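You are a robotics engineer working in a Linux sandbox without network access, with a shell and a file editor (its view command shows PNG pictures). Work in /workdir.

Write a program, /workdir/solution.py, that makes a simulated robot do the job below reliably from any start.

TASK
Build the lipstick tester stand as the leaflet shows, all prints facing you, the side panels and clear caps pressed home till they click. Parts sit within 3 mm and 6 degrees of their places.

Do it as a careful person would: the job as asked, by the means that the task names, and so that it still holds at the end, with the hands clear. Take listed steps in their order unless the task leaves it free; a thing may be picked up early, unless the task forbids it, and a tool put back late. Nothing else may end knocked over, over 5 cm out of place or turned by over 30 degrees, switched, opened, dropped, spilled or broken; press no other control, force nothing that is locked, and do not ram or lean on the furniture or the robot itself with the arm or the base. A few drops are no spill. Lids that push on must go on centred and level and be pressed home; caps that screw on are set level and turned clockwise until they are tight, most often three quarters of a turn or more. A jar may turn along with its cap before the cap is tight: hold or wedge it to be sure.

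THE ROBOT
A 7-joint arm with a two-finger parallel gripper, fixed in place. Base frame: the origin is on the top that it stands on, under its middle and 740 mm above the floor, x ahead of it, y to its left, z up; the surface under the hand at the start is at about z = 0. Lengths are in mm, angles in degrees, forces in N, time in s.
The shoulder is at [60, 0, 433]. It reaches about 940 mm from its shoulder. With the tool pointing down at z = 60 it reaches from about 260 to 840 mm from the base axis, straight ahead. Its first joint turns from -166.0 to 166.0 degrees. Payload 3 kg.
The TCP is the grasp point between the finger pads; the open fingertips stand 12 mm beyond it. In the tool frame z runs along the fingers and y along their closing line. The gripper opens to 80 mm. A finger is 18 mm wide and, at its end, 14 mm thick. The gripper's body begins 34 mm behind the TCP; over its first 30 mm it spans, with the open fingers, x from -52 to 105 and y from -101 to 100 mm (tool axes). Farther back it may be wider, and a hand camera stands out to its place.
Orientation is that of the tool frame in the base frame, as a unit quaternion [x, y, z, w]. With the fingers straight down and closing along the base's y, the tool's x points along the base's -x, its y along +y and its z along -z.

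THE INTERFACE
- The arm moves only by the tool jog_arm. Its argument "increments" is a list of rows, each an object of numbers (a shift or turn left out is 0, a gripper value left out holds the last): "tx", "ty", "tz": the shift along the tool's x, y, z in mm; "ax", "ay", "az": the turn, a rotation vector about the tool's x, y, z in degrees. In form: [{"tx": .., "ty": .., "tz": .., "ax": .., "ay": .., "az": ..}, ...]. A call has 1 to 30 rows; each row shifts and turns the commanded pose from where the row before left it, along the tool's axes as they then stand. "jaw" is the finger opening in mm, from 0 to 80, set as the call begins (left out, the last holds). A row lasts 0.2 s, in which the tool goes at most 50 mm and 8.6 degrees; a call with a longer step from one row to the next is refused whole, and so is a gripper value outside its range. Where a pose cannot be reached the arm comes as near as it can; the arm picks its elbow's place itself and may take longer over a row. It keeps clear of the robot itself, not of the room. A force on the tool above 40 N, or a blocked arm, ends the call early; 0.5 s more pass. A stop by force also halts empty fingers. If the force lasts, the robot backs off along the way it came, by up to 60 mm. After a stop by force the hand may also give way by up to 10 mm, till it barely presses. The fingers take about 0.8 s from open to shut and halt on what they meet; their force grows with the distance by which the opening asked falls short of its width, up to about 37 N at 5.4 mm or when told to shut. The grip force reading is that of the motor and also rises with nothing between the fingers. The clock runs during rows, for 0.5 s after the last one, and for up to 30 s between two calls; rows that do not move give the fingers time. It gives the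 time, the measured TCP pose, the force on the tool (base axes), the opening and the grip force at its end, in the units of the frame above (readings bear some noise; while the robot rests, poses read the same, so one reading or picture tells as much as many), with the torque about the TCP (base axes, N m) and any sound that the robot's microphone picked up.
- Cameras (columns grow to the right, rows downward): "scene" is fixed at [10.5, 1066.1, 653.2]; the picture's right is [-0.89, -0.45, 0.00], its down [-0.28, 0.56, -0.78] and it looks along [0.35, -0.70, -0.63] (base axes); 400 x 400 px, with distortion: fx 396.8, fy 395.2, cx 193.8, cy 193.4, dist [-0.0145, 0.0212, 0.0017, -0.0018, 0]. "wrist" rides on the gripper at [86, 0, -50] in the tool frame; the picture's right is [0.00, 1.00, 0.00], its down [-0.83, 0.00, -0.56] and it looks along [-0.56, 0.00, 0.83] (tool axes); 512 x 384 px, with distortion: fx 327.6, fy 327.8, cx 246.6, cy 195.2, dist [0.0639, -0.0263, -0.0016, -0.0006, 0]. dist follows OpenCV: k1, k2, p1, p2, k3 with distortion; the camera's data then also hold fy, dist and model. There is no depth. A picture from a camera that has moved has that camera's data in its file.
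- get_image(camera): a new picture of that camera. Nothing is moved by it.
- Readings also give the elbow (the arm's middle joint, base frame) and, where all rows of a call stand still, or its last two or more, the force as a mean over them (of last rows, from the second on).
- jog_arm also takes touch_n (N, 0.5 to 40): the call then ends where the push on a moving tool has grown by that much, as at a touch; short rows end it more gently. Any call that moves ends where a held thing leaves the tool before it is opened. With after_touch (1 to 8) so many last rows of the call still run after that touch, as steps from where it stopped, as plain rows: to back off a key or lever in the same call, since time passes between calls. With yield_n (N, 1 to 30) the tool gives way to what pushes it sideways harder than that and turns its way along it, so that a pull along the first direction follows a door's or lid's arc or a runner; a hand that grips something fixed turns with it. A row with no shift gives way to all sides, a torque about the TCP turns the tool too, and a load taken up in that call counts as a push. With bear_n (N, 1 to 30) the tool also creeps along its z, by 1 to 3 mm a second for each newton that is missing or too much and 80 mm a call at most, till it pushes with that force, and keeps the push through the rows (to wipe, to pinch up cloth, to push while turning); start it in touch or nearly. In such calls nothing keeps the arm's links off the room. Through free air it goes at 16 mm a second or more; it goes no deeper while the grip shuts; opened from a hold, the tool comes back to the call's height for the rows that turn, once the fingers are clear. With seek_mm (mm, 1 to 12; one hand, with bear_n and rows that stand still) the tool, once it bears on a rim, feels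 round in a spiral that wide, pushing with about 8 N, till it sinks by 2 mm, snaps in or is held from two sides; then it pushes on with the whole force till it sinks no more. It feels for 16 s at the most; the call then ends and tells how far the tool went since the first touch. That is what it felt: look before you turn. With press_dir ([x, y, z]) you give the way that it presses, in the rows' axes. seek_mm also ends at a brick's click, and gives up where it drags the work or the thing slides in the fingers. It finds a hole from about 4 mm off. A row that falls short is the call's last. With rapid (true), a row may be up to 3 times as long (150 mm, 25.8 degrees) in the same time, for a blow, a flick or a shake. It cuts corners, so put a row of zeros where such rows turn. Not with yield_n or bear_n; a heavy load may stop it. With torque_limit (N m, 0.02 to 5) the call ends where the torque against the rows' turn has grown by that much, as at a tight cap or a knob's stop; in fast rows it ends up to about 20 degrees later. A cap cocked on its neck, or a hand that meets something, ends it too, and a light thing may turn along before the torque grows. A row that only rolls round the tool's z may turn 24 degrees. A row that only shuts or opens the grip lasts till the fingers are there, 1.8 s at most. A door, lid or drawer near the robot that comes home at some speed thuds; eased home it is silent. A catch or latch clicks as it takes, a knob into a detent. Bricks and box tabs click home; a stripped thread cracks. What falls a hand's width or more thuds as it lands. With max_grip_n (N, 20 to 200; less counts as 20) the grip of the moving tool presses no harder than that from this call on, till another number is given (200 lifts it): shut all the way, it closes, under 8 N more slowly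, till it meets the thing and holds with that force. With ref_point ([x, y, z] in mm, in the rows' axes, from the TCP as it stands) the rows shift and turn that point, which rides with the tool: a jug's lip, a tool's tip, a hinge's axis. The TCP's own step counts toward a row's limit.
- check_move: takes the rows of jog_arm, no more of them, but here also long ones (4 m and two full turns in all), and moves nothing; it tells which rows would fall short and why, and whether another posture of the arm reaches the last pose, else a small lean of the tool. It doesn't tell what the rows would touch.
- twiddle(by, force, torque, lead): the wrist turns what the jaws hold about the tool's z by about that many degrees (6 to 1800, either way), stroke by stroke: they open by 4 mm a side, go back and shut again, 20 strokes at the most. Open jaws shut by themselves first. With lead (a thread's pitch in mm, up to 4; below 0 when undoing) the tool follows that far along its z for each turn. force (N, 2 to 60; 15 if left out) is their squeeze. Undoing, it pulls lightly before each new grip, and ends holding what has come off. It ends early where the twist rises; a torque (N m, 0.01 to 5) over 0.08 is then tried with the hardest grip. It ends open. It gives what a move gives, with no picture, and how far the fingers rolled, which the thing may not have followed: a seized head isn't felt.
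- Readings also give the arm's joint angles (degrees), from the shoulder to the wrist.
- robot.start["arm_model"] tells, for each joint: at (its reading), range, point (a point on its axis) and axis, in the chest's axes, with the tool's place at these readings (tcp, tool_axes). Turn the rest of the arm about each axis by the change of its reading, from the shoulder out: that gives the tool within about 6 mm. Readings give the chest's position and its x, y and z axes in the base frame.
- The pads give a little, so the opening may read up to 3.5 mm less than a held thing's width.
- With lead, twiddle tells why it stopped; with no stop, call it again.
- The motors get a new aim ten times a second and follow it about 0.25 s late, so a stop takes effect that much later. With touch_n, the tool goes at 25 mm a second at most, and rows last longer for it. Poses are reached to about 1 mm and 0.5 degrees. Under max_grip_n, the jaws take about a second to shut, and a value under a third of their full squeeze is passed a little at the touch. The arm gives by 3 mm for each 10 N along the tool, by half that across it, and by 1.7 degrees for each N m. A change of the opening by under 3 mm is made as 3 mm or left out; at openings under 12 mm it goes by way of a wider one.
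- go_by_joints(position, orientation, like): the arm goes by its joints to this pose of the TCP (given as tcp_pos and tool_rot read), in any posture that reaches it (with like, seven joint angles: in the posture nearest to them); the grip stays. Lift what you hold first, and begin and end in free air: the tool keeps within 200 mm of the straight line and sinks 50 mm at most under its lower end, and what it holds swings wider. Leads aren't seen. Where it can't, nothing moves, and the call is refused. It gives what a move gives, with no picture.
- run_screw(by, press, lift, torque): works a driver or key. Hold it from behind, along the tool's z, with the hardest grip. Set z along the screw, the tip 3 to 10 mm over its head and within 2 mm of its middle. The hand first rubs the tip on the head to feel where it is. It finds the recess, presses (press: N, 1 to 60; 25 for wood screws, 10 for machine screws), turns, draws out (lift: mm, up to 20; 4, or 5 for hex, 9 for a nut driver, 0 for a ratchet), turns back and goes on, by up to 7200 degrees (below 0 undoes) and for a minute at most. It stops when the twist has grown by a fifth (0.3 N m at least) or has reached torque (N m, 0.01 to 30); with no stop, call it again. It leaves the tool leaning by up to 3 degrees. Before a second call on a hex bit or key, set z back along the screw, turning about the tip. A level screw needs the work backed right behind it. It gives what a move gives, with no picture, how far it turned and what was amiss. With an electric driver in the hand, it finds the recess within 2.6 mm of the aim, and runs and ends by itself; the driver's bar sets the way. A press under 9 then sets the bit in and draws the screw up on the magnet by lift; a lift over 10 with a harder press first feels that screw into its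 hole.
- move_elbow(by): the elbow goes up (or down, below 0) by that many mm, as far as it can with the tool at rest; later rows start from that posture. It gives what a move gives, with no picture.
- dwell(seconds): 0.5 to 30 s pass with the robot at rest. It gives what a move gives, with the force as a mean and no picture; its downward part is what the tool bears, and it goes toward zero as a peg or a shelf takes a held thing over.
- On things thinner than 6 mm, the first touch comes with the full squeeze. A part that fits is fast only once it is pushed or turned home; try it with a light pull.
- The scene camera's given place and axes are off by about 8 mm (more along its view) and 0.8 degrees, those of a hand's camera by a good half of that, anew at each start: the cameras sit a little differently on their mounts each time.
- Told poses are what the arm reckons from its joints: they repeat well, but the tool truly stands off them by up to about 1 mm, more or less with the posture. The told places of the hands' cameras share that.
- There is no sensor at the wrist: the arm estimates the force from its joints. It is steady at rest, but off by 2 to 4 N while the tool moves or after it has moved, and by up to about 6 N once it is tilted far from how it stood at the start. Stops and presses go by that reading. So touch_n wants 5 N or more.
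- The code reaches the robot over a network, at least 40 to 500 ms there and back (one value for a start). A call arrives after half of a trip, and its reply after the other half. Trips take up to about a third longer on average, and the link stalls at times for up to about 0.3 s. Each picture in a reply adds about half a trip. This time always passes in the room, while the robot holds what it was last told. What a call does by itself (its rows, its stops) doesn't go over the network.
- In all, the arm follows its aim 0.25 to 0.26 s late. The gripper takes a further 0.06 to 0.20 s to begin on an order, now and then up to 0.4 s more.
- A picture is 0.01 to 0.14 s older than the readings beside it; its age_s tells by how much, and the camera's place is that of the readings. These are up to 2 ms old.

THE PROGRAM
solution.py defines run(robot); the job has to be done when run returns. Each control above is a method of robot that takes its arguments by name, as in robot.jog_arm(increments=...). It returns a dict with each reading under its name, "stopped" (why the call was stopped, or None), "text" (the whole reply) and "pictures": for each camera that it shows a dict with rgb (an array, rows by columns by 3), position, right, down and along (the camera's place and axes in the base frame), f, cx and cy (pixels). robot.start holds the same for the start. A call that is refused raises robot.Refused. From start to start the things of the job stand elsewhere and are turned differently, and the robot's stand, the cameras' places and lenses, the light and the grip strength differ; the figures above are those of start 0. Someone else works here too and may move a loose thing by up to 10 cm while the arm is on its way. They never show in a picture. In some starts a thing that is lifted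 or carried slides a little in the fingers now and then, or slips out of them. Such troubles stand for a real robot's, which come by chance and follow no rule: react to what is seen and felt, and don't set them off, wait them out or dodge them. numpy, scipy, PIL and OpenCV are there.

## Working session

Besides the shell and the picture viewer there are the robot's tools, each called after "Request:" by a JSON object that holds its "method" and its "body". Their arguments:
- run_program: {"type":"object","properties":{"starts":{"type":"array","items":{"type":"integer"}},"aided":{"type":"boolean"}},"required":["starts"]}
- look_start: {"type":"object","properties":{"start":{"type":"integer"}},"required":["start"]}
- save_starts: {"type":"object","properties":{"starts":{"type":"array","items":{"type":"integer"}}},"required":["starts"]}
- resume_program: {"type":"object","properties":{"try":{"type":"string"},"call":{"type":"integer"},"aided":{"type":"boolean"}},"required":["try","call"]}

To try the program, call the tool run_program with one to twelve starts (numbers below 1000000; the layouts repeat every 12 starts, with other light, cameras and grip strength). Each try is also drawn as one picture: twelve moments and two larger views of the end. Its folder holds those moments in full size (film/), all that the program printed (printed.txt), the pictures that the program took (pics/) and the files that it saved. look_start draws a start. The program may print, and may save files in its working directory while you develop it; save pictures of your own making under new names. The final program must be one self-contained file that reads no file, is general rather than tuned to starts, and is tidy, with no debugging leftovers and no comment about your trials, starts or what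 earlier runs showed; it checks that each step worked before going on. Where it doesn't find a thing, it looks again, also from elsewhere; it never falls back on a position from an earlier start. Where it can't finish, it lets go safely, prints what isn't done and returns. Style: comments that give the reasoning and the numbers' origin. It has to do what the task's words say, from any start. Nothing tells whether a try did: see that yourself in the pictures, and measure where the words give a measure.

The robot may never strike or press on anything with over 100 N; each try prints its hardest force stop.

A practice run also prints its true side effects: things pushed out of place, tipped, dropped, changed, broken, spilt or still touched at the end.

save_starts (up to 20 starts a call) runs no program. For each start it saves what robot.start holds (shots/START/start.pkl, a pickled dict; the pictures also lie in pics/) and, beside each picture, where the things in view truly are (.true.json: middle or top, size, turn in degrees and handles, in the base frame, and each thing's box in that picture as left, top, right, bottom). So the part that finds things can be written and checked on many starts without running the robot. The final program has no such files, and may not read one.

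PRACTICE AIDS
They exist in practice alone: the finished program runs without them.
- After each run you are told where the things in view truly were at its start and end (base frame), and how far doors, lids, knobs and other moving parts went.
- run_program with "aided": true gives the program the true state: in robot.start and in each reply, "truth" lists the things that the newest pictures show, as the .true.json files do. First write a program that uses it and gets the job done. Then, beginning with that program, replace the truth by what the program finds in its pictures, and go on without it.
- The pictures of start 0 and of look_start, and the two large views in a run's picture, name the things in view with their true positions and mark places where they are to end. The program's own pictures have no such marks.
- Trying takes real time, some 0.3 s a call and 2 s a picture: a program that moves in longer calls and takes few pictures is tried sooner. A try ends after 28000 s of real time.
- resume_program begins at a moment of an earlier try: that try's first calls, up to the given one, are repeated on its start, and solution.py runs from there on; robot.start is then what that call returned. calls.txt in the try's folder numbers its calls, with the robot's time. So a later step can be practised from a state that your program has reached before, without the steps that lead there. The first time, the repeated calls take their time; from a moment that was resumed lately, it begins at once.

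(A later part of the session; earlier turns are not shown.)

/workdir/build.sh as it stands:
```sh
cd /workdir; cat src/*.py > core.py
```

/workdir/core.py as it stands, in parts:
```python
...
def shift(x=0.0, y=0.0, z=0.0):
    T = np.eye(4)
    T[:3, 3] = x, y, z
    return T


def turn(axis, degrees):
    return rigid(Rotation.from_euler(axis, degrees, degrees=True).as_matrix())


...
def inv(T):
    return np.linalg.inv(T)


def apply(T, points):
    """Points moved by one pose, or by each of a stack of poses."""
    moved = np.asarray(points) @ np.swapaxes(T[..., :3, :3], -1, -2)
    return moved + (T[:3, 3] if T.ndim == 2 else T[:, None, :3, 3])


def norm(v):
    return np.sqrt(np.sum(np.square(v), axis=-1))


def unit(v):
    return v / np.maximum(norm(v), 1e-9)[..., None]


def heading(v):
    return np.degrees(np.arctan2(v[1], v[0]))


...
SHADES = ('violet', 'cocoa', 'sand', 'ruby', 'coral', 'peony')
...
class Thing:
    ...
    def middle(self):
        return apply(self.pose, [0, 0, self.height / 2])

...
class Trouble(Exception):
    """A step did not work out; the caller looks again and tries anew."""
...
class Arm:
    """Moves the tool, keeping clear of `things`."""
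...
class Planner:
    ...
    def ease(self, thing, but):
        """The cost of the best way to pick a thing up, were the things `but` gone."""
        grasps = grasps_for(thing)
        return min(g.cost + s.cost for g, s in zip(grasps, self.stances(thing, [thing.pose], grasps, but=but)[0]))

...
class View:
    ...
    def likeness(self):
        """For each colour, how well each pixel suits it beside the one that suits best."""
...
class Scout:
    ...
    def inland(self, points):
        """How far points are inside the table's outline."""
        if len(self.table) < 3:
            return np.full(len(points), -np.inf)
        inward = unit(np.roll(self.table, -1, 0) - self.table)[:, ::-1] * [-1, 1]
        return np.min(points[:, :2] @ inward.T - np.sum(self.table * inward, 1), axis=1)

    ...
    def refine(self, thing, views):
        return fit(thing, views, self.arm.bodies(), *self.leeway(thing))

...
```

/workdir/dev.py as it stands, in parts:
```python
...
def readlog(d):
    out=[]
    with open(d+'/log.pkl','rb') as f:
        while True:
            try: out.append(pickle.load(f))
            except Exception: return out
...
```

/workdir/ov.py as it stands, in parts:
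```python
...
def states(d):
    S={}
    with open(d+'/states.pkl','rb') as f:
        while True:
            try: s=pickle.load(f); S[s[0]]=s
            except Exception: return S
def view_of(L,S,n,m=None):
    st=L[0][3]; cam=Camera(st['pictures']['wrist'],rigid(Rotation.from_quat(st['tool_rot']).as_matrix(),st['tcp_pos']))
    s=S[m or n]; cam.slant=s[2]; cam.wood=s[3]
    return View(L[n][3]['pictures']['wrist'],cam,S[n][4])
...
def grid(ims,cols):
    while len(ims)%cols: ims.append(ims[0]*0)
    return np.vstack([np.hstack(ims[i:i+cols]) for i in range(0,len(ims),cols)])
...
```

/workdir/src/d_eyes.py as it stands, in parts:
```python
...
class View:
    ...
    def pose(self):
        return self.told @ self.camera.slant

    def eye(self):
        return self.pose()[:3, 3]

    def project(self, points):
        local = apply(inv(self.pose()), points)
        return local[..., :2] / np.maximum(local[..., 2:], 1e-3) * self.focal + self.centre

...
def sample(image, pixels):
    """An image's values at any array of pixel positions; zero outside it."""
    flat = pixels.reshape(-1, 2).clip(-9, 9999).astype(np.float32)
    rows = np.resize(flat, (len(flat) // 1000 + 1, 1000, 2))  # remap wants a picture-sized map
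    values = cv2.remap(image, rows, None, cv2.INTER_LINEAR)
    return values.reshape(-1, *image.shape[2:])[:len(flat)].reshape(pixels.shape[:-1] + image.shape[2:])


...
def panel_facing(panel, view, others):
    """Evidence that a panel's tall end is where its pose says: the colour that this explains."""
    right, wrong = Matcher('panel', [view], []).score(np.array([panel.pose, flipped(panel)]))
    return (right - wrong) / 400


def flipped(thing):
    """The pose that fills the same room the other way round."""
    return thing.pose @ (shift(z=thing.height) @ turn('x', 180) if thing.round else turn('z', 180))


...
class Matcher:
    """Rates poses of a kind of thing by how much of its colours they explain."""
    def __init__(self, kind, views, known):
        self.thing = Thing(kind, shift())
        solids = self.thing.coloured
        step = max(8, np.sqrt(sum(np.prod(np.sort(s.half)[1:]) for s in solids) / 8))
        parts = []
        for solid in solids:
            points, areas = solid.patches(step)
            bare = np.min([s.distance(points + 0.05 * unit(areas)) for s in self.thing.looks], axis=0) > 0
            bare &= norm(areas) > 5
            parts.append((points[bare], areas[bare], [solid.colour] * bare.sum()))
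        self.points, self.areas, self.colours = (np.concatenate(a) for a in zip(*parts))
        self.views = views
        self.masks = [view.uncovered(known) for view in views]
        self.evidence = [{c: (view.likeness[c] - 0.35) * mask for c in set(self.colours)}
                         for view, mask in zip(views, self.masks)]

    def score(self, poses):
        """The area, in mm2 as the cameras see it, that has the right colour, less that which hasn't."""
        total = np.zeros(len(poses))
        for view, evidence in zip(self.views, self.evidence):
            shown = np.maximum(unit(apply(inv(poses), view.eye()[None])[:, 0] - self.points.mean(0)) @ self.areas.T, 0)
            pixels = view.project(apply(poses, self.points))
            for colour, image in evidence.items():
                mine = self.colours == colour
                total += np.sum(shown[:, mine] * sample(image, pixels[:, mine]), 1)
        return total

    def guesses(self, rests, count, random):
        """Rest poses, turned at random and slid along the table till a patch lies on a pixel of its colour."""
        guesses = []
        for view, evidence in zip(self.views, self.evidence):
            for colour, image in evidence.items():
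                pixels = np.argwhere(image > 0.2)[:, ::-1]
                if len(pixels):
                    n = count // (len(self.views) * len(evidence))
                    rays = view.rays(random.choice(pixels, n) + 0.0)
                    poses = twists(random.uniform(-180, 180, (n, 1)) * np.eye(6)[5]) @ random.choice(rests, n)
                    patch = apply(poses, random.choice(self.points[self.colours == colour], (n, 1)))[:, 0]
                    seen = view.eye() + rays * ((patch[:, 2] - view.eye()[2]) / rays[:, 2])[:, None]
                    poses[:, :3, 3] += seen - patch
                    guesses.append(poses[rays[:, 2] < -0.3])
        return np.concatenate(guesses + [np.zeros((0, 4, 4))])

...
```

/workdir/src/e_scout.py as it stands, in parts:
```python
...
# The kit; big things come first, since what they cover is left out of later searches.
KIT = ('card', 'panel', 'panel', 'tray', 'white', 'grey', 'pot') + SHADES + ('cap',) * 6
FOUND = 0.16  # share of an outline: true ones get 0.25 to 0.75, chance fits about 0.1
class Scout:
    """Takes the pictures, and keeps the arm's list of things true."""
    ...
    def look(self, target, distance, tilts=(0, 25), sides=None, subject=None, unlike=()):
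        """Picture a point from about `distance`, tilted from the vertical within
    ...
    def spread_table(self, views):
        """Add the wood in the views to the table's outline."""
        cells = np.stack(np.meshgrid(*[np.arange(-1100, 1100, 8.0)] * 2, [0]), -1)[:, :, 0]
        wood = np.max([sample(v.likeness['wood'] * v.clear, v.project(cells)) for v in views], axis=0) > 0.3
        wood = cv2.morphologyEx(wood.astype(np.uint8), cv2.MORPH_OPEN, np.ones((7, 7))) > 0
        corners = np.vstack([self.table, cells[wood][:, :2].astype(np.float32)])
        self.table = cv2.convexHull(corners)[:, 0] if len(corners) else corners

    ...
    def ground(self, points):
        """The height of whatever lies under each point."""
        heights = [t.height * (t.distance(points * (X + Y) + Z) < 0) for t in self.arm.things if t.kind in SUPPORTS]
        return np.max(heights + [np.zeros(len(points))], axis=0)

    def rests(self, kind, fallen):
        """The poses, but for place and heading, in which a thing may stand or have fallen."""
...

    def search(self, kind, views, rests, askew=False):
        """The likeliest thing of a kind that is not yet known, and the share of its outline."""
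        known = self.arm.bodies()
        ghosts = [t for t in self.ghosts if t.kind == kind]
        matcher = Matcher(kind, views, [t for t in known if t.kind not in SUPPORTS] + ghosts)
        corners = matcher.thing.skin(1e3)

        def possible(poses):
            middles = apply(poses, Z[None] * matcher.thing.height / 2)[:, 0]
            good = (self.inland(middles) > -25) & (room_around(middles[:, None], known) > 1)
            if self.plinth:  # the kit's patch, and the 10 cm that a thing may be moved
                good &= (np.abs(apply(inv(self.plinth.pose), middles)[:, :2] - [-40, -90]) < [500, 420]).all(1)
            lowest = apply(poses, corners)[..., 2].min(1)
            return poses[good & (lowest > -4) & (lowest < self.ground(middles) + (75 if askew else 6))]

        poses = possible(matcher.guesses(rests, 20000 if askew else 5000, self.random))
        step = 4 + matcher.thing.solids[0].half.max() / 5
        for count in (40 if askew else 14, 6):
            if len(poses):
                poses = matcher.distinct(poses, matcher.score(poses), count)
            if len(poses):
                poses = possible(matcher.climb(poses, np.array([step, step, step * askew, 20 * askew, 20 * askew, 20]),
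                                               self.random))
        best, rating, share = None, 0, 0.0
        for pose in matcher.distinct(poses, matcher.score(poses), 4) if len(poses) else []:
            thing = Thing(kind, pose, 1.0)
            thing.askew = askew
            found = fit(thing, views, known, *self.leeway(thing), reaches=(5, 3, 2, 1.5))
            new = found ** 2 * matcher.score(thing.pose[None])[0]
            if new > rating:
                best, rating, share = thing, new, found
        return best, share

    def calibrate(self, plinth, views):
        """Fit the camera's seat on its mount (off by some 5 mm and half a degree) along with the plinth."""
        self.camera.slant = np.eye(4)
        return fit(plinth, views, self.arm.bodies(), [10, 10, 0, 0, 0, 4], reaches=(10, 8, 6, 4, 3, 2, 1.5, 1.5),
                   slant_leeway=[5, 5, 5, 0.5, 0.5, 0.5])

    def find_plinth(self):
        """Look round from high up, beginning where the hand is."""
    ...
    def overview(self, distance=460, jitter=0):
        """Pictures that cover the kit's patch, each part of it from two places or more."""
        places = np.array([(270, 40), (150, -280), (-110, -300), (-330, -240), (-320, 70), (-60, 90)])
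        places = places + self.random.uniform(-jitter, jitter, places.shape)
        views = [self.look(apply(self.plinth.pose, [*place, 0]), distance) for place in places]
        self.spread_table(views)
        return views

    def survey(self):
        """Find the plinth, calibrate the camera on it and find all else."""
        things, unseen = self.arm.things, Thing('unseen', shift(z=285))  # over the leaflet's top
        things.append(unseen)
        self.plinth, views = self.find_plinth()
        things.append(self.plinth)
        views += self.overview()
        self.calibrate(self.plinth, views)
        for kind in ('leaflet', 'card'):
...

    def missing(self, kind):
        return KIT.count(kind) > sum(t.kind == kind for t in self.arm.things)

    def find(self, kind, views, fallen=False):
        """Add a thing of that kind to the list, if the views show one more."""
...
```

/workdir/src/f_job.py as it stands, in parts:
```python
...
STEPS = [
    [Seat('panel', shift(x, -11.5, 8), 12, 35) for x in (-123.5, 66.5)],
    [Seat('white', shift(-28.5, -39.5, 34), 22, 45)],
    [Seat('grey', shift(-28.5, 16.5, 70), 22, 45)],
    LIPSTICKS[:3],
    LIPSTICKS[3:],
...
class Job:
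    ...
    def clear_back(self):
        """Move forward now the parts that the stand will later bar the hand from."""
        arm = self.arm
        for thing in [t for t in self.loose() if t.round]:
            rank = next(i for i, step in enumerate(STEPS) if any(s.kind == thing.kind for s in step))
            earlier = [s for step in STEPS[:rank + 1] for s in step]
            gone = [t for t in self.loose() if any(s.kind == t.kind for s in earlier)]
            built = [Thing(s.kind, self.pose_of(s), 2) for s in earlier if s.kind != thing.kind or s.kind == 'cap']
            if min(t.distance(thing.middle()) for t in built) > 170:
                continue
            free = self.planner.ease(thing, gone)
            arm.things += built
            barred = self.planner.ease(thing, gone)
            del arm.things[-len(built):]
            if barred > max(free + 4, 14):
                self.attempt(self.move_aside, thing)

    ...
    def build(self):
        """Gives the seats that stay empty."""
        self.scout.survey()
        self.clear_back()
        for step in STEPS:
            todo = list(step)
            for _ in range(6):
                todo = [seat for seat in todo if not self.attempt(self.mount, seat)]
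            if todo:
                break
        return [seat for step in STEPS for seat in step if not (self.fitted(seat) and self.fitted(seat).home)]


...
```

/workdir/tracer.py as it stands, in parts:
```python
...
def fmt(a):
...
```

View /workdir/v/ov.png

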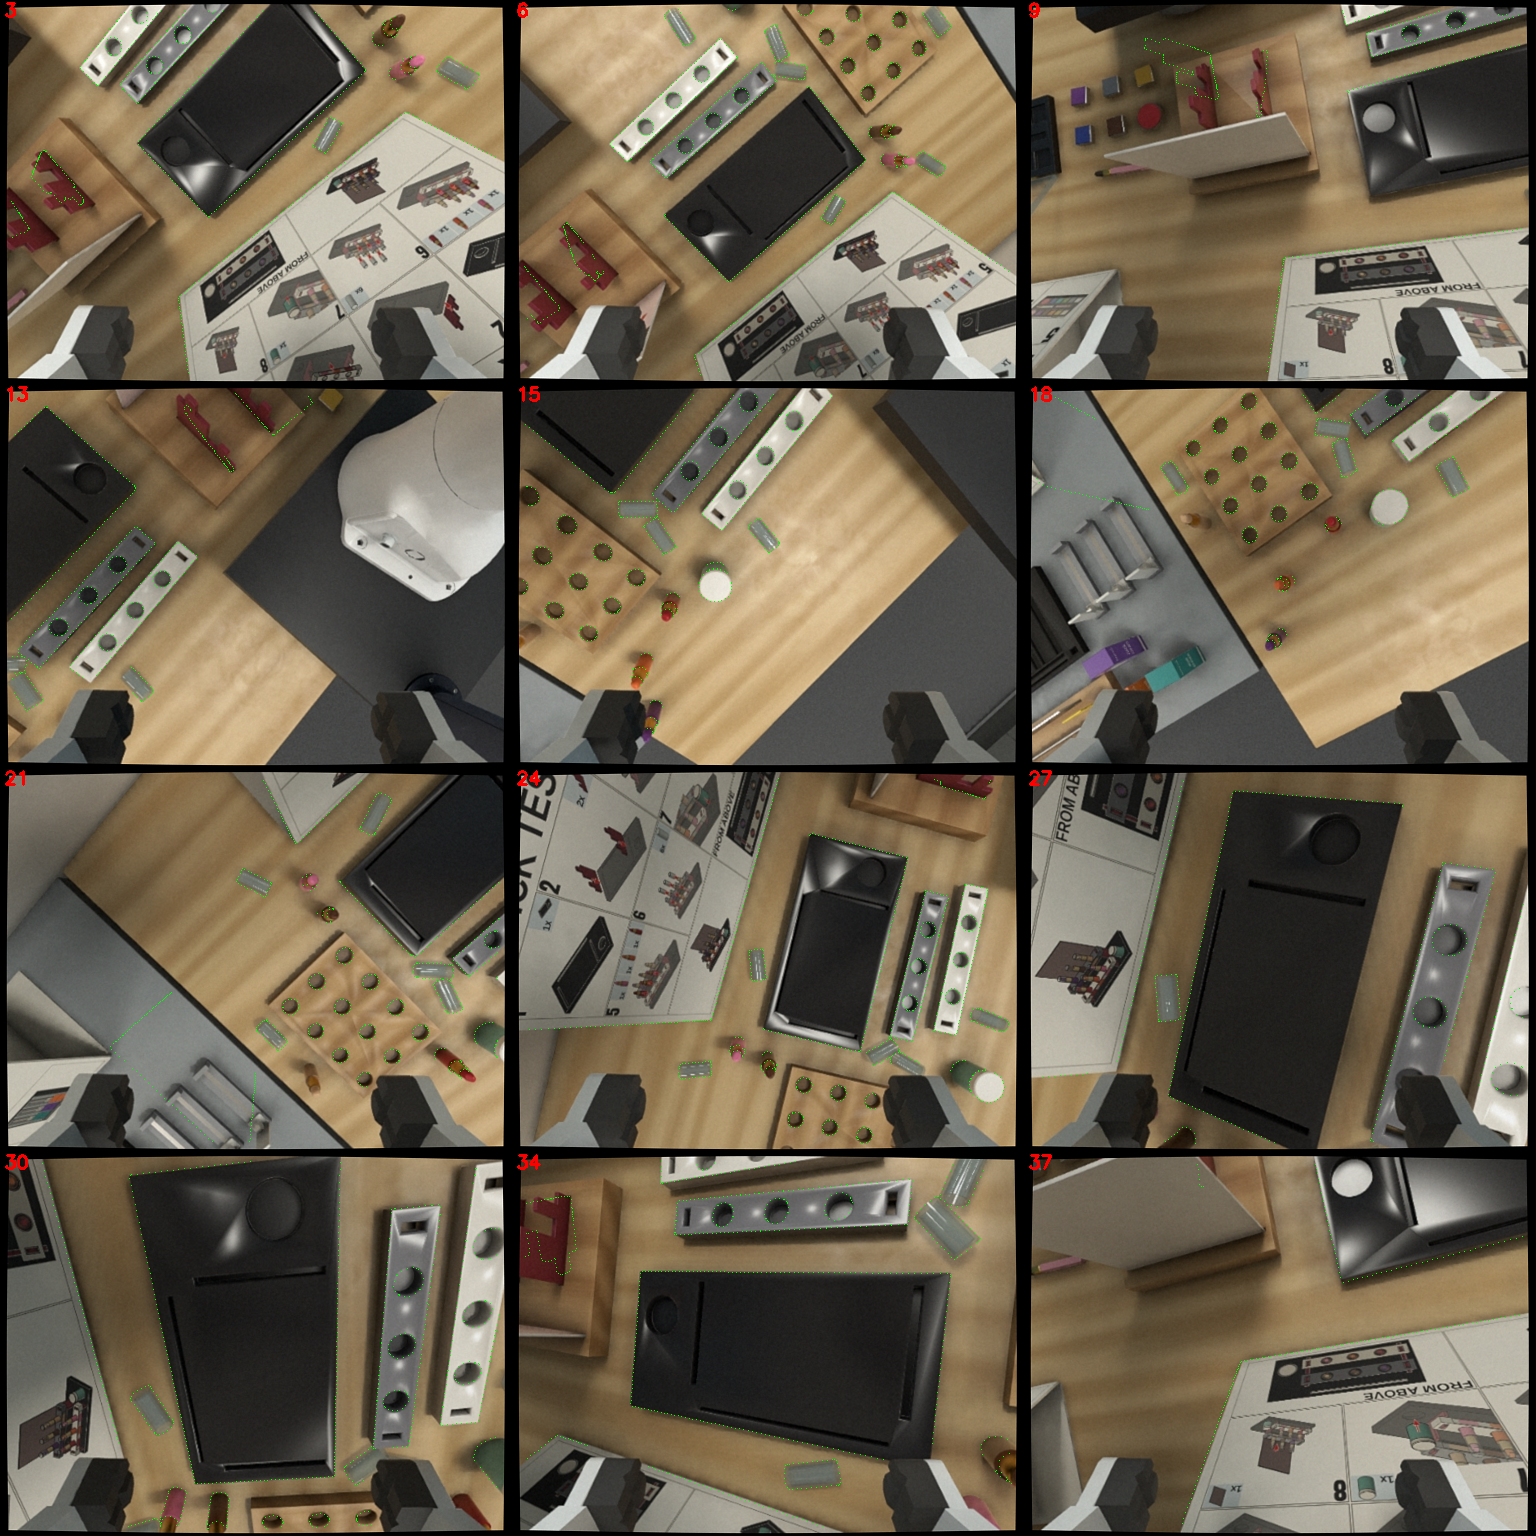

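```bash
cd /workdir && python - <<'E'
p='src/d_eyes.py'; s=open(p).read()
a=s.index("    def score(self, poses):"); b=s.index("    def guesses(")
s=s[:a]+'''    def score(self, poses):
        """The area, in mm2 as the cameras see it, that has the right colour, less that which
        hasn't. A colour that is absent weighs much: shaded wood is a sand lipstick but for its gold."""
        totals = {colour: np.zeros(len(poses)) for colour in self.evidence[0]}
        for view, evidence in zip(self.views, self.evidence):
            shown = np.maximum(unit(apply(inv(poses), view.eye()[None])[:, 0] - self.points.mean(0)) @ self.areas.T, 0)
            pixels = view.project(apply(poses, self.points))
            for colour, image in evidence.items():
                mine = self.colours == colour
                totals[colour] += np.sum(shown[:, mine] * sample(image, pixels[:, mine]), 1)
        return sum(np.minimum(total, 7 * total) for total in totals.values())

'''+s[b:]
s=s.replace("for c in set(self.colours)}","for c in np.unique(self.colours)}")
s=s.replace("""    right, wrong = Matcher('panel', [view], []).score(np.array([panel.pose, flipped(panel)]))
""","""    right, wrong = np.maximum(Matcher('panel', [view], []).score(np.array([panel.pose, flipped(panel)])), 0)
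""")
open(p,'w').write(s)
p='src/e_scout.py'; s=open(p).read()
s=s.replace("""KIT = ('card', 'panel', 'panel', 'tray', 'white', 'grey', 'pot') + SHADES + ('cap',) * 6""",
"""KIT = ('card', 'panel', 'panel', 'tray', 'white', 'grey', 'pot', 'peony', 'coral', 'ruby', 'violet', 'cocoa', 'sand',
       *['cap'] * 6)""")
s=s.replace("def search(self, kind, views, rests, askew=False):","def search(self, kind, views, rests, askew=False, near=None):")
s=s.replace("""            lowest = apply(poses, corners)[..., 2].min(1)
            return poses[good & (lowest > -4) & (lowest < self.ground(middles) + (75 if askew else 6))]
""","""            if near is not None:
                good &= norm((middles - near)[:, :2]) < 150
            lowest = apply(poses, corners)[..., 2].min(1)  # the rack holds a panel 16 mm up
            return poses[good & (lowest > -4) & (lowest < np.maximum(self.ground(middles) + 6 + 70 * askew, 17))]
""")
a=s.index("    def survey(self):"); b=s.index("    def missing(")
s=s[:a]+'''    def find_tall_things(self, views):
        """Add the leaflet, the rack with its load, and the keep-outs round the kit's patch."""
        stand, found = self.plinth.pose, []
        for kind in ('leaflet', 'panel', 'panel'):
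            found.append(self.find(kind, views) or self.find(kind, self.overview(jitter=90)))
            if not found[-1]:
                raise Trouble(f'the {kind} is not to be seen')
        # The card stands behind the panels. From above it is a mere line, so look at its front.
        rack, fronts = (found[1].middle() + found[2].middle()) / 2, []
        while len(found) < 4:
            if len(fronts) > 4:
                raise Trouble('the card is not to be seen')
            sides = heading(-stand[:, 1]) + np.array([-25, 0, 25]) * (1 + len(fronts) / 2)
            fronts.append(self.look(rack + 50 * stand[:3, 1], 400, (25, 40), sides, unlike=fronts))
            card, share = self.search('card', fronts + views, self.rests('card', False), near=rack)
            if share > 0.3 and len(fronts) > 1:
                found.append(card)
        found[0].margin = 4.0
        feet = [shift(*t.pose[:2, 3]) @ turn('z', heading(t.pose[:, 0])) for t in found[::3]]
        # The table's left edge is square to the heading in which the wood ends soonest.
        turns = [stand @ turn('z', a) for a in range(165, 196)]
        ends = [((self.table - stand[:2, 3]) @ T[:2, 0]).max() for T in turns]
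        self.arm.things += [card, Thing('easel', feet[0], 5), Thing('rack', feet[1] @ shift(y=-107), 2),
                            Thing('goods', turns[np.argmin(ends)] @ shift(min(ends) + 60)),
                            Thing('sign', stand @ shift(490, 100))]

    def survey(self):
        """Find the plinth, calibrate the camera on it and find all else."""
        things, unseen = self.arm.things, Thing('unseen', shift(z=285))  # over the leaflet's top
        things.append(unseen)
        self.plinth, views = self.find_plinth()
        things.append(self.plinth)
        views += self.overview()
        self.calibrate(self.plinth, views)
        self.find_tall_things(views)
        unseen.pose = shift(z=105)  # over the panels in their rack
        for side in heading(self.plinth.pose[:, 0]) + np.array([-90, 0, 180]):
            views.append(self.look(self.plinth.middle(), 280, (15, 30), [side], self.plinth))
        self.calibrate(self.plinth, views)
        for attempt in range(3):
            for kind in dict.fromkeys(KIT):
                while self.missing(kind) and self.find(kind, views, fallen=attempt > 0):
                    pass
            if attempt == 2 or not any(self.missing(kind) for kind in KIT):
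                break
            views = self.overview(360, 90)
        things.remove(unseen)

'''+s[b:]
open(p,'w').write(s)
p='src/f_job.py'; s=open(p).read()
s=s.replace("""            if barred > max(free + 4, 14):
                self.attempt(self.move_aside, thing)""","""            if barred > max(free + 4, 14) and np.isfinite(self.planner.ease(thing, [])):
                self.attempt(self.move_aside, thing)""")
s=s.replace("""        self.clear_back()
        for step in STEPS:
            todo = list(step)
""","""        for step in STEPS:
            self.clear_back()
            todo = list(step)
""")
open(p,'w').write(s)
E
sh build.sh; cat > t16.py <<'E'
# offline search test on logged survey views
from ov import *
import time
d=sys.argv[1]; L=dev.readlog(d); S=states(d); ns=[int(x) for x in sys.argv[3].split(',')]; m=int(sys.argv[2])
class R: start=L[0][3]
arm=Arm(R); sc=Scout(arm); V=[view_of(L,S,n,m) for n in ns]
for v in V: v.camera=V[0].camera
sc.camera=V[0].camera; sc.spread_table(V)
sc.plinth=Thing('plinth',[p for k,p in S[m][1] if k=='plinth'][0]); arm.things.append(sc.plinth)
import tracer
for kind in ('leaflet',)+KIT[1:]:
    t0=time.time(); t,share=sc.search(kind,V,sc.rests(kind,False)); print(kind,tracer.fmt(t),round(share,2),round(time.time()-t0,1))
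    if t and share>FOUND: arm.things.append(t)
E
python t16.py runs/023_start0 75 3,6,9,13,15,18,21,24,27,30,34
```

```text
leaflet leaflet(521.2 286.2 5.5 top>-2 t30) 0.73 1.3
panel panel(277.4 95.4 16.0 y-91.2) 0.34 1.9
panel panel(275.2 12.9 16.0 y-88.7) 0.21 1.4
tray tray(246.3 607.3 0.0 y-179.9) 0.53 1.6
white white(197.6 326.6 0.0 y-88.1) 0.7 1.4
grey grey(254.6 350.1 -0.0 y-89.9) 0.67 1.5
pot pot(140.2 489.1 0.0 y-47.5) 0.55 0.6
peony peony(481.9 524.3 0.0 y67.1) 0.43 0.6
coral coral(134.5 652.9 -0.0 y83.2) 0.33 0.5
ruby ruby(162.8 554.7 0.0 y-163.8) 0.3 0.4
violet violet(75.1 707.2 0.0 y-170.9) 0.41 0.6
cocoa cocoa(433.9 535.2 0.0 y-146.2) 0.4 0.7
sand sand(246.8 22.9 0.0 y-31.3) 0.08 1.5
cap cap(489.0 382.0 10.3 top>109 t90) 0.41 1.2
cap cap(289.0 499.8 10.3 top>-137 t90) 0.33 1.2
cap cap(151.3 398.6 10.4 top>172 t90) 0.43 1.1
cap cap(210.6 500.1 10.3 top>-17 t90) 0.31 1.1
cap cap(554.6 580.3 10.4 top>-161 t90) 0.31 0.9
cap cap(339.5 711.2 10.3 top>-1 t90) 0.27 0.8
```

```bash
cd /workdir && cat >> t16.py <<'E'
if len(sys.argv)>4:
    known=[t for t in arm.things if t.kind not in SUPPORTS and t.kind!='sand']
    for p in ((280,711),(246.8,22.9)):
        print([ (int(Matcher('sand',[v],known).score(shift(*p)[None])[0])) for v in V],Matcher('sand',V,known).score(shift(*p)[None]),sc.inland(np.array([p])))
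        t=Thing('sand',shift(*p)); print(sc.refine(t,V),t.pose[:2,3])
    ims=[]
    for v in [V[i] for i in (1,5,6)]:
        ims+= [v.rgb.astype(np.uint8),(np.dstack([v.likeness['gold'],v.likeness['sand'],v.likeness['cocoa']])*255).astype(np.uint8)]
    cv2.imwrite('v/ov.png',grid(ims[::2]+ims[1::2],3)[...,::-1])
E
python t16.py runs/023_start0 75 3,6,9,13,15,18,21,24,27,30,34 1 | tail -4
```

```text
[0, 0, 0, 0, 233, 283, 295, 0, 0, 0, 0] [812.39427766] [45.]
0.3221967531973273 [279.3489754  711.26196276]
[252, 239, 103, 215, 0, 0, 0, 0, 0, 0, 121] [932.93617511] [285.82636878]
0.06853719130333832 [246.64979708  22.94730473]
```

View /workdir/v/ov.png

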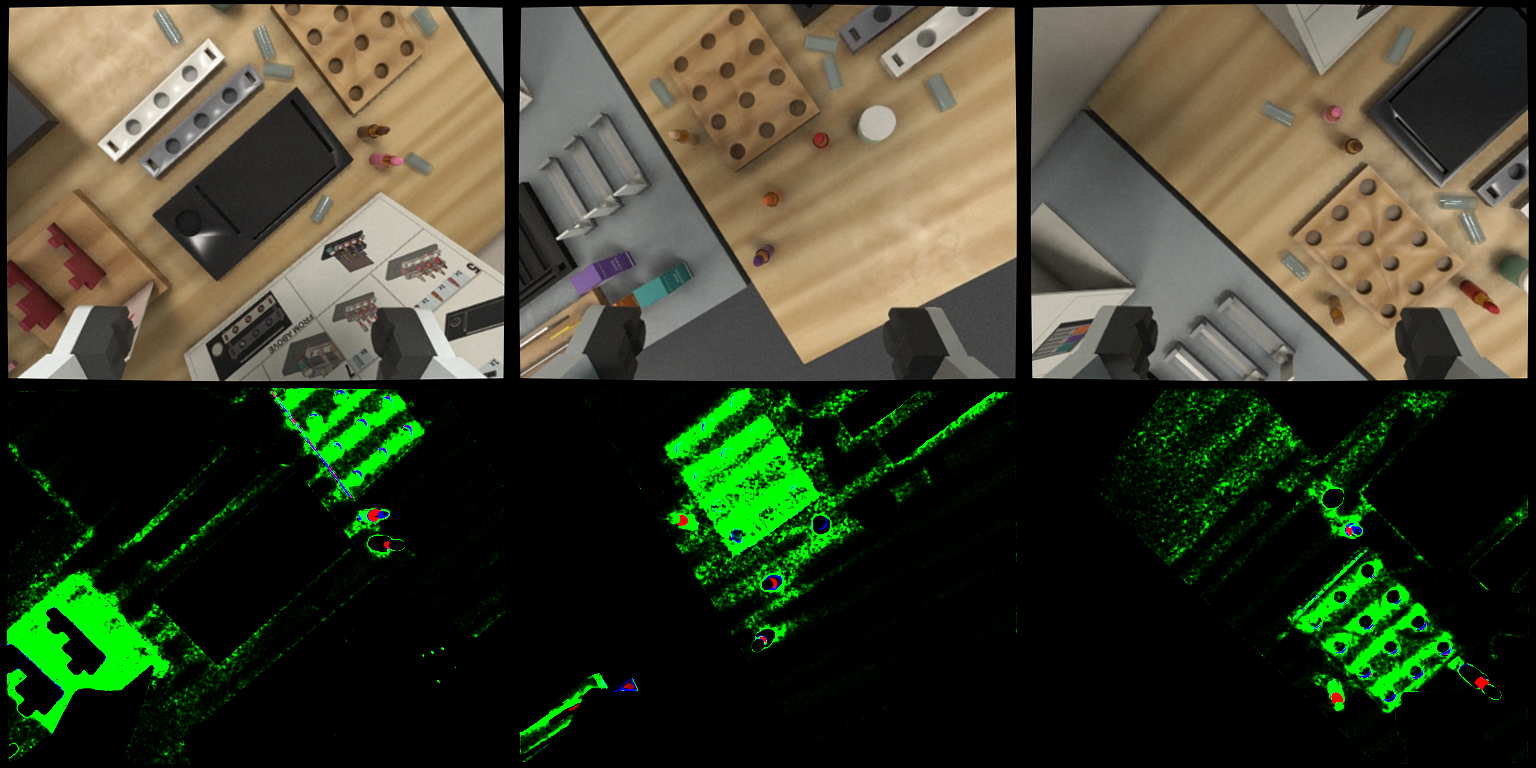

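```bash
cd /workdir && python - <<'E'
p='src/d_eyes.py'; s=open(p).read()
s=s.replace('''        """The area, in mm2 as the cameras see it, that has the right colour, less that which
        hasn't. A colour that is absent weighs much: shaded wood is a sand lipstick but for its gold."""''',
'''        """The area, in mm2 as the cameras see it, that has the right colour, less that which hasn't."""''')
s=s.replace("""        return sum(np.minimum(total, 7 * total) for total in totals.values())
""","""        if 'gold' in totals:  # a lipstick needs both its colours, for wood in shade looks like sand
            return np.sqrt(np.prod(np.maximum(list(totals.values()), 0), axis=0))
        return sum(totals.values())
""")
s=s.replace("""    right, wrong = np.maximum(Matcher('panel', [view], []).score(np.array([panel.pose, flipped(panel)])), 0)
""","""    right, wrong = Matcher('panel', [view], []).score(np.array([panel.pose, flipped(panel)]))
""")
open(p,'w').write(s)
p='src/e_scout.py'; s=open(p).read()
s=s.replace("""        best, rating, share = None, 0, 0.0
""","""        if kind == 'tray' and len(poses):  # its holes match as well one row off, or crosswise
            jumps = [shift(25.75 * i, 25.75 * j) @ turn('z', 90 * (i % 2))
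                     for i in range(-4, 5) for j in range(-4, 5) if (i + j) % 2 == 0]
            poses = (poses[:, None] @ np.array(jumps)).reshape(-1, 4, 4)
        best, rating, share = None, 0, 0.0
""")
open(p,'w').write(s)
E
sh build.sh; python t16.py runs/023_start0 75 3,6,9,13,15,18,21,24,27,30,34
```

```text
leaflet leaflet(521.2 286.2 5.5 top>-2 t30) 0.73 1.2
panel panel(277.4 95.4 16.0 y-91.2) 0.34 1.8
panel panel(275.2 12.9 16.0 y-88.7) 0.21 1.4
tray tray(298.0 607.4 0.0 y0.1) 0.6 1.3
white white(197.6 326.6 0.0 y-88.1) 0.7 1.4
grey grey(254.6 350.1 -0.0 y-89.9) 0.67 1.6
pot pot(140.2 489.1 -0.0 y62.2) 0.56 1.0
peony peony(481.9 524.3 0.0 y-26.4) 0.44 0.7
coral coral(134.5 653.0 0.0 y5.2) 0.32 0.5
ruby ruby(162.4 554.5 0.0 y-132.1) 0.32 0.4
violet violet(75.1 707.1 0.0 y12.6) 0.4 0.6
cocoa cocoa(433.9 535.2 0.0 y-147.4) 0.39 0.8
sand sand(279.3 711.3 -0.0 y-7.3) 0.32 0.6
cap cap(474.5 423.3 10.4 top>-71 t90) 0.41 1.2
cap cap(256.8 470.0 10.4 top>43 t90) 0.33 1.2
cap cap(107.9 404.4 10.3 top>-8 t90) 0.43 1.1
cap cap(210.6 500.1 10.3 top>-17 t90) 0.31 1.1
cap cap(554.5 580.2 10.3 top>-162 t90) 0.3 1.0
cap cap(383.3 710.7 10.4 top>179 t90) 0.28 0.8
```

Request:
{"method": "run_program", "body": {"starts": [0]}}

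```text
start 0: the program ran to its end; ended at 464 s after 286 calls; force stops 0; side effects: lip rack was pushed out of place; picture: runs/024_start0/film.png
truly, at the start (base frame, mm): lipstick stand plinth middle [381.0, 347.0, 10.0], turned -90.0 degrees; white tier bar middle [198.0, 327.0, 9.0], turned -88.0 degrees; ruby tester lipstick middle [164.0, 555.0, 38.0], turned 131.0 degrees; coral tester lipstick middle [135.0, 652.0, 38.0], turned 151.0 degrees; peony tester lipstick middle [482.0, 523.0, 38.0], turned -24.0 degrees; grey tier bar middle [255.0, 350.0, 9.0], turned -90.0 degrees; violet tester lipstick middle [76.0, 707.0, 38.0], turned 88.0 degrees; cocoa tester lipstick middle [434.0, 535.0, 38.0], turned 35.0 degrees; sand tester lipstick middle [280.0, 711.0, 38.0], turned -133.0 degrees; header card middle [383.0, 53.0, 104.0], turned -91.0 degrees; applicator pot middle [141.0, 489.0, 27.0], turned 25.0 degrees; stepped side panel middle [277.0, 96.0, 58.0], turned -91.0 degrees; stepped side panel middle [275.0, 16.0, 58.0], turned -91.0 degrees; clear lipstick cap middle [130.0, 401.0, 11.0], turned 172.0 degrees; clear lipstick cap middle [482.0, 402.0, 11.0], turned -71.0 degrees; clear lipstick cap middle [534.0, 572.0, 11.0], turned -161.0 degrees
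truly, at the end (base frame, mm): lipstick stand plinth middle [278.0, 270.0, 10.0], turned 174.0 degrees; white tier bar middle [82.0, 136.0, 9.0], turned 2.0 degrees; ruby tester lipstick middle [135.0, 560.0, 38.0], turned -175.0 degrees; coral tester lipstick middle [93.0, 672.0, 38.0], turned 149.0 degrees; peony tester lipstick middle [568.0, 493.0, 38.0], turned 2.0 degrees; grey tier bar middle [124.0, 171.0, 9.0], turned 2.0 degrees; violet tester lipstick middle [76.0, 707.0, 38.0], turned 88.0 degrees; cocoa tester lipstick middle [497.0, 542.0, 38.0], turned 132.0 degrees; sand tester lipstick middle [280.0, 711.0, 38.0], turned -133.0 degrees; header card middle [352.0, 46.0, 104.0], turned -84.0 degrees; applicator pot middle [141.0, 489.0, 27.0], turned 25.0 degrees; stepped side panel middle [213.0, 289.0, 50.0], turned 173.0 degrees; stepped side panel middle [402.0, 268.0, 50.0], turned 174.0 degrees; clear lipstick cap middle [-4.0, -581.0, 11.0], turned -95.0 degrees; clear lipstick cap middle [536.0, 211.0, 22.0], turned -50.0 degrees; clear lipstick cap middle [534.0, 572.0, 11.0], turned -161.0 degrees
REFUSED go_by_joints [283.0, 17.1, 112.2] [14.7, 19.7, 5.9, 159.7, 128.9, -1.5, -107.2] {'position': [309.0, 55.6, 210.7], 'like': [44.2, -3.0, -13.6, 163.3, 140.4, -11.6, -111.7]} it found no way there; nothing moved
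REFUSED go_by_joints [248.1, 127.7, 265.6] [76.0, -26.5, -34.0, 167.4, 148.8, -22.1, -112.0] {'position': [402.5, 184.2, 285.9], 'like': [64.8, -9.9, -23.0, 156.3, 113.6, -6.7, -75.0]} it found no way there; nothing moved
REFUSED go_by_joints [402.4, 184.3, 286.2] [61.9, -9.9, -20.3, 156.3, 114.0, -6.2, -75.3] {'position': [462.6, 279.1, 254.3], 'like': [53.5, 6.6, -11.9, 145.1, 78.3, 8.7, -38.0]} it found no way there; nothing moved
panel: not where it should be
panel: not where it should be
panel: not where it should be
panel: not where it should be
panel: not where it should be
panel: not where it should be
Not done: panel, white, grey, violet, cocoa, sand, ruby, coral, peony, cap, cap, cap, cap, cap, cap, pot, card
calls 283 time 463.7 cpu 124
plinth (341.8 191.0 0.0 y-96.3)
```

```bash
cd /workdir && cut -c1-200 runs/024_start0/trace.txt | grep -v '^.\{16\} *refine \(tray\|white\|grey\|pot\|ruby\)' | head -130
```

```text
   0     0    0 > survey 
   0     0    0  > find_plinth 
   3     3    1   search plinth [V3] arr -> [plinth(388.5 329.1 0.0 y-90.0) 0.28]
   5     5    1   search plinth [V5] arr -> [plinth(384.5 347.8 0.0 y-90.2) 0.56]
   5     5    1   calibrate plinth(384.5 347.8 0.0 y-90.2) [V3 V5] -> 0.62 now plinth(382.2 344.4 0.0 y-90.3)
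   5     5    1  > overview 
  21    23    3  calibrate plinth(382.2 344.4 0.0 y-90.3) [V3 V5 V7 V11 V13 V16] -> 0.52 now plinth(381.3 346.7 0.0 y-89.9)
  21    23    4  search leaflet [V3 V5 V7 V11 V13 V16] arr -> [leaflet(521.3 286.6 6.5 top>-2 t30) 0.78]
  21    23    6  search panel [V3 V5 V7 V11 V13 V16] arr -> [panel(277.4 95.8 16.0 y-91.2) 0.38]
  21    23    7  search panel [V3 V5 V7 V11 V13 V16] arr -> [panel(275.7 14.5 16.0 y-90.4) 0.32]
  25    33    8  search card [V25 V3 V5 V7 V11 V13] arr -> [card(386.9 52.9 4.0 y-91.1) 0.47]
  28    36    9  search card [V25 V28 V3 V5 V7 V11] arr -> [card(394.4 51.7 4.1 y-91.2 t2.6) 0.41]
  38    48   11  calibrate plinth(381.3 346.7 0.0 y-89.9) [V3 V5 V7 V11 V13 V16] -> 0.55 now plinth(381.2 346.8 0.0 y-89.9)
  38    48   13  search tray [V3 V5 V7 V11 V13 V16] arr -> [tray(298.4 607.3 0.0 y0.1) 0.65]
  38    48   14  search white [V3 V5 V7 V11 V13 V16] arr -> [white(197.8 326.7 0.0 y-88.1) 0.69]
  38    48   15  search grey [V3 V5 V7 V11 V13 V16] arr -> [grey(254.9 350.2 0.0 y90.1) 0.65]
  38    48   16  search pot [V3 V5 V7 V11 V13 V16] arr -> [pot(140.3 489.5 0.0 y-14.5) 0.53]
  38    48   17  search peony [V3 V5 V7 V11 V13 V16] arr -> [peony(482.3 524.2 0.0 y-76.1) 0.43]
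  38    48   18  search coral [V3 V5 V7 V11 V13 V16] arr -> [coral(134.2 652.9 0.0 y-157.4) 0.49]
  38    48   18  search ruby [V3 V5 V7 V11 V13 V16] arr -> [ruby(162.6 555.3 0.0 y42.4) 0.43]
  38    48   19  search violet [V3 V5 V7 V11 V13 V16] arr -> [violet(74.9 707.2 0.0 y168.3) 0.50]
  38    48   20  search cocoa [V3 V5 V7 V11 V13 V16] arr -> [cocoa(434.3 535.4 0.0 y-52.8) 0.41]
  38    48   20  search sand [V3 V5 V7 V11 V13 V16] arr -> [sand(279.2 712.0 -0.0 y80.4) 0.42]
  38    48   21  search cap [V3 V5 V7 V11 V13 V16] arr -> [cap(257.0 470.4 10.3 top>42 t90) 0.31]
  38    48   23  search cap [V3 V5 V7 V11 V13 V16] arr -> [cap(474.7 423.2 10.3 top>-70 t90) 0.45]
  38    48   24  search cap [V3 V5 V7 V11 V13 V16] arr -> [cap(253.2 488.0 10.3 top>164 t90) 0.38]
  38    48   25  search cap [V3 V5 V7 V11 V13 V16] arr -> [cap(340.0 709.9 10.3 top>2 t90) 0.39]
  38    48   26  search cap [V3 V5 V7 V11 V13 V16] arr -> [cap(151.3 398.4 10.4 top>171 t90) 0.40]
  38    48   27  search cap [V3 V5 V7 V11 V13 V16] arr -> [cap(554.9 580.1 10.3 top>-160 t90) 0.32]
  38    48   27 > clear_back 
  38    48   28 > mount seat:panel(-124,-12)
  38    48   28  > inspect panel(275.7 14.5 16.0 y-90.4)
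  43    78   34   refine panel(275.7 14.5 16.0 y-90.4) [V43] -> 0.47 now panel(275.8 15.6 16.0 y-90.8)
  43    78   34   facing panel(275.8 15.6 16.0 y-90.8) V43 3.55
  43    78   34   refine panel(277.4 95.8 16.0 y-91.2) [V43] -> 0.30 now panel(277.0 90.0 16.0 y-91.0)
  43    78   34   refine card(394.4 51.7 4.1 y-91.2 t2.6) [V43] -> 0.56 now card(383.9 55.9 4.0 y-90.7)
  43    78   34  plan panel(275.8 15.6 16.0 y-90.8) (369.6 470.3 8.0 y-89.9) 35 [] 9 -> [grasp(0 9 56 lean0 c0.0) stance(c6.5 o18.0) (369.6 470.3 8.0 y-89.9)]
  43    78   34  > pick panel(275.8 15.6 16.0 y-90.8) grasp(0 9 56 lean0 c0.0) stance(c6.5 o18.0) [V43]
  50    91   37   refine panel(275.8 15.6 16.0 y-90.8) [V50] -> 0.45 now panel(274.7 15.9 16.0 y-91.2)
  54    97   37  > insert seat:panel(-124,-12)
  67   118   42    fit panel(373.0 470.0 35.5 y-89.8) 0.36 d [0.0, 2.8, -7.1, 0.4, -0.0, -0.0]
  67   118   42    fit panel(373.2 470.0 33.9 y-89.8) 0.38 d [0.0, 3.0, -8.7, -0.7, 0.0, -0.0]
  67   118   42    fit panel(373.3 470.0 32.6 y-89.8) 0.40 d [0.0, 3.1, -10.0, -1.6, 0.0, -0.0]
  67   118   42    fit panel(373.4 470.0 31.5 y-89.8 t2.1) 0.40 d [0.0, 3.2, -11.1, -2.1, 0.0, -0.0]
  67   118   42    fit panel(362.1 469.9 15.2 y-89.8) 0.20 d [0.1, -8.1, -27.4, -0.9, 0.0, -0.0]
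  67   118   42   gauge V67 -> True
  69   119   42    fit panel(370.4 470.4 41.5 y-90.2) 0.40 d [-0.0, -0.0, -1.7, -1.0, 0.0, 0.0]
  69   119   42    fit panel(370.5 470.4 40.2 y-90.2 t1.9) 0.40 d [-0.0, 0.1, -2.9, -1.9, 0.0, -0.0]
  69   119   42    fit panel(370.6 470.4 38.8 y-90.2 t2.8) 0.38 d [-0.0, 0.2, -4.3, -2.8, 0.0, 0.0]
  69   119   42    fit panel(371.9 470.4 35.7 y-90.2) 0.32 d [-0.0, 1.5, -7.4, -1.2, 0.0, -0.0]
  69   119   42    fit panel(359.1 470.4 17.9 y-90.2) 0.17 d [-0.1, -11.3, -25.2, -1.1, 0.0, -0.0]
  69   119   42   gauge V69 -> False
  69   119   42   stand_is_there V69 -> True
  70   123   42   feel_in (376.2 470.3 71.1 y-179.9 t179.6) 12 -> -1.06
  74   129   42  > verify panel(369.6 470.3 8.0 y-89.9)
  74   129   42   > check_stand panel(369.6 470.3 8.0 y-89.9)
  76   131   43    refine plinth(381.2 346.8 0.0 y-89.9) [V76] -> 0.50 now plinth(381.4 346.7 0.0 y-89.8)
  76   131   43    fit panel(369.0 470.5 8.0 y-89.7) 0.50
  76   131   43 > mount seat:panel(66,-12)
  76   131   43  > inspect panel(277.4 95.8 16.0 y-91.2)
  79   134   43   refine panel(277.4 95.8 16.0 y-91.2) [V79] -> 0.49 now panel(277.5 95.5 16.0 y-91.5)
  79   134   43   facing panel(277.5 95.5 16.0 y-91.5) V79 3.00
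  79   134   43   refine card(394.4 51.7 4.1 y-91.2 t2.6) [V79] -> 0.65 now card(383.3 50.7 4.0 y-91.6)
  79   134   44  plan panel(277.5 95.5 16.0 y-91.5) (370.1 280.2 8.0 y-89.8) 35 [] 9 -> [grasp(0 9 56 lean0 c0.0) stance(c2.5 o18.0) (370.1 280.2 8.0 y-89.8)]
  79   134   44  > pick panel(277.5 95.5 16.0 y-91.5) grasp(0 9 56 lean0 c0.0) stance(c2.5 o18.0) [V79]
  88   153   50   refine panel(277.5 95.5 16.0 y-91.5) [V88] -> 0.42 now panel(276.6 96.0 16.0 y-91.2)
  92   159   50  > insert seat:panel(66,-12)
 100   172   53    fit panel(372.1 280.1 43.3 y-89.8 t3.1) 0.50 d [-0.0, 1.9, 0.7, 2.5, -0.0, -0.0]
 100   172   53    fit panel(372.3 280.2 42.0 y-89.8 t2.2) 0.50 d [-0.0, 2.1, -0.6, 1.6, -0.0, -0.0]
 100   172   53    fit panel(372.4 280.2 40.9 y-89.8) 0.51 d [-0.1, 2.2, -1.8, 0.7, -0.0, -0.0]
 100   172   53    fit panel(366.3 280.1 28.3 y-89.8 t3.7) 0.30 d [-0.1, -4.1, -14.3, -4.3, 0.0, -0.0]
 100   172   53    fit panel(357.0 280.1 18.1 y-89.8 t2.1) 0.26 d [-0.2, -13.5, -24.4, -2.6, 0.0, -0.0]
 100   172   53   gauge V100 -> False
 100   172   53   stand_is_there V100 -> True
 103   181   53   feel_in (379.1 280.2 64.0 y-179.8 t180.0) 12 -> 0.30
 105   183   53  > verify panel(370.1 280.2 8.0 y-89.8)
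 105   183   53   > check_stand panel(370.1 280.2 8.0 y-89.8)
 109   187   54    refine plinth(381.4 346.7 0.0 y-89.8) [V109] -> 0.40 now plinth(385.3 346.6 0.0 y-89.9)
 109   187   54    fit panel(369.2 279.9 8.0 y-90.3) 0.52
 109   187   54   > check_stand panel(373.9 280.0 8.0 y-89.9)
 111   189   54    refine plinth(385.3 346.6 0.0 y-89.9) [V111] -> 0.44 now plinth(383.7 346.7 0.0 y-89.9)
 111   189   54    fit panel(369.1 280.1 8.0 y-90.3) 0.53
 111   189   54  ! verify Lost the panel is gone
 111   189   54 ! mount Lost the panel is gone
 111   189   54 > mount seat:panel(66,-12)
 111   189   54  > find_again panel [[372.3, 280.2, 50.0]]
 120   200   57   search panel [V113 V116 V120] arr -> [panel(368.3 280.2 16.0 y-90.1) 0.34]
 120   200   59   search panel [V113 V116 V120] arr -> [panel(368.1 280.4 9.0 y-90.2) 0.49]
 120   200   59  > inspect panel(368.1 280.4 9.0 y-90.2)
 124   207   60   refine panel(368.1 280.4 9.0 y-90.2) [V124] -> 0.45 now panel(368.9 281.3 7.1 y-90.1)
 124   207   60   facing panel(368.9 281.3 7.1 y-90.1) V124 2.16
 128   212   61   refine panel(368.9 281.3 7.1 y-90.1) [V124 V128] -> 0.49 now panel(368.6 280.4 8.6 y-90.1)
 131   215   62   refine panel(368.6 280.4 8.6 y-90.1) [V124 V128 V131] -> 0.51 now panel(368.5 280.2 8.5 y-90.4)
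 131   215   62  plan panel(368.5 280.2 8.5 y-90.4) (372.3 280.2 8.0 y-89.9) 35 [] 9 -> [grasp(0 9 56 lean0 c0.0) stance(c0.0 o18.0) (372.3 280.2 8.0 y-89.9)]
 131   215   62  > pick panel(368.5 280.2 8.5 y-90.4) grasp(0 9 56 lean0 c0.0) stance(c0.0 o18.0) [V124 V128 V131]
 137   225   64   refine panel(368.5 280.2 8.5 y-90.4) [V137] -> 0.53 now panel(366.2 280.0 7.9 y-90.2 t3.8)
 137   225   64   refine panel(366.2 280.0 7.9 y-90.2 t3.8) [V124 V128 V131 V137] -> 0.53 now panel(368.5 280.1 8.3 y-90.1)
 141   231   64  > insert seat:panel(66,-12)
 143   232   64    fit panel(374.2 279.9 44.8 y-89.3) 0.03 d [-0.0, 2.0, 0.6, 0.3, -0.0, 0.0]
 143   232   64    fit panel(373.7 279.9 39.5 y-89.3) 0.02 d [-0.0, 1.5, -4.7, 0.4, -0.0, 0.0]
 143   232   64    fit panel(374.5 279.9 32.6 y-89.3) 0.04 d [-0.0, 2.3, -11.7, 0.8, -0.0, 0.0]
 143   232   64    fit panel(372.7 279.9 25.9 y-89.3) 0.06 d [-0.1, 0.4, -18.3, 0.7, -0.0, 0.0]
 143   232   64    fit panel(371.8 279.9 17.8 y-89.3) 0.09 d [-0.1, -0.5, -26.4, -0.4, 0.0, 0.0]
 143   232   64   gauge V143 -> False
 143   232   64   stand_is_there V143 -> False
 143   232   64   > check_stand 
 144   235   66   ! check_stand Lost the panel is gone
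 144   235   66  ! insert Lost the panel is gone
 144   235   66 ! mount Lost the panel is gone
 144   235   66 > mount seat:panel(66,-12)
 144   235   66  > find_again panel [[345.2, 335.2, 209.6]]
 157   256   71   search panel [V147 V152 V157] arr -> [panel(319.6 283.6 16.0 y-106.4) 0.30]
 157   256   73   search panel [V147 V152 V157] arr -> [panel(319.4 283.1 8.8 y-106.0) 0.45]
 157   256   73  > inspect panel(319.4 283.1 8.8 y-106.0)
 160   261   74   refine panel(319.4 283.1 8.8 y-106.0) [V160] -> 0.48 now panel(319.4 282.2 8.6 y-105.9)
 160   261   74   facing panel(319.4 282.2 8.6 y-105.9) V160 2.65
 166   271   76   refine panel(319.4 282.2 8.6 y-105.9) [V160 V166] -> 0.42 now panel(319.4 282.8 9.0 y-105.9)
 168   273   76   refine panel(319.4 282.8 9.0 y-105.9) [V160 V166 V168] -> 0.39 now panel(319.4 282.9 9.1 y-106.0)
 168   273   77  plan panel(319.4 282.9 9.1 y-106.0) (372.3 280.2 8.0 y-89.9) 35 [] 9 -> [grasp(0 9 56 lean0 c0.0) stance(c0.0 o18.0) (372.3 280.2 8.0 y-89.9)]
 168   273   77  > pick panel(319.4 282.9 9.1 y-106.0) grasp(0 9 56 lean0 c0.0) stance(c0.0 o18.0) [V160 V166 V168]
 173   281   79   refine panel(319.4 282.9 9.1 y-106.0) [V173] -> 0.46 now panel(320.7 283.1 8.2 y-105.9)
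 173   281   79   refine panel(320.7 283.1 8.2 y-105.9) [V160 V166 V168 V173] -> 0.41 now panel(319.5 283.1 9.0 y-105.7)
 177   287   79  > insert seat:panel(66,-12)
 181   292   79    fit panel(375.6 280.9 42.6 y-89.8) 0.03 d [0.0, 3.3, -0.3, 1.0, 0.0, -0.0]
 181   292   79    fit panel(375.1 280.9 36.9 y-89.8) 0.03 d [0.0, 2.9, -5.9, 0.9, 0.0, -0.0]
 181   292   79    fit panel(375.7 280.9 29.7 y-89.8) 0.03 d [0.1, 3.4, -13.2, -0.2, -0.0, -0.0]
 181   292   79    fit panel(374.5 280.9 24.5 y-89.8) 0.03 d [0.1, 2.1, -18.4, 0.7, 0.0, -0.0]
 181   292   80    fit panel(372.9 280.9 16.5 y-89.8) 0.04 d [0.2, 0.5, -26.3, -0.4, -0.0, 0.0]
 181   292   80   gauge V181 -> False
 181   292   80   stand_is_there V181 -> False
```

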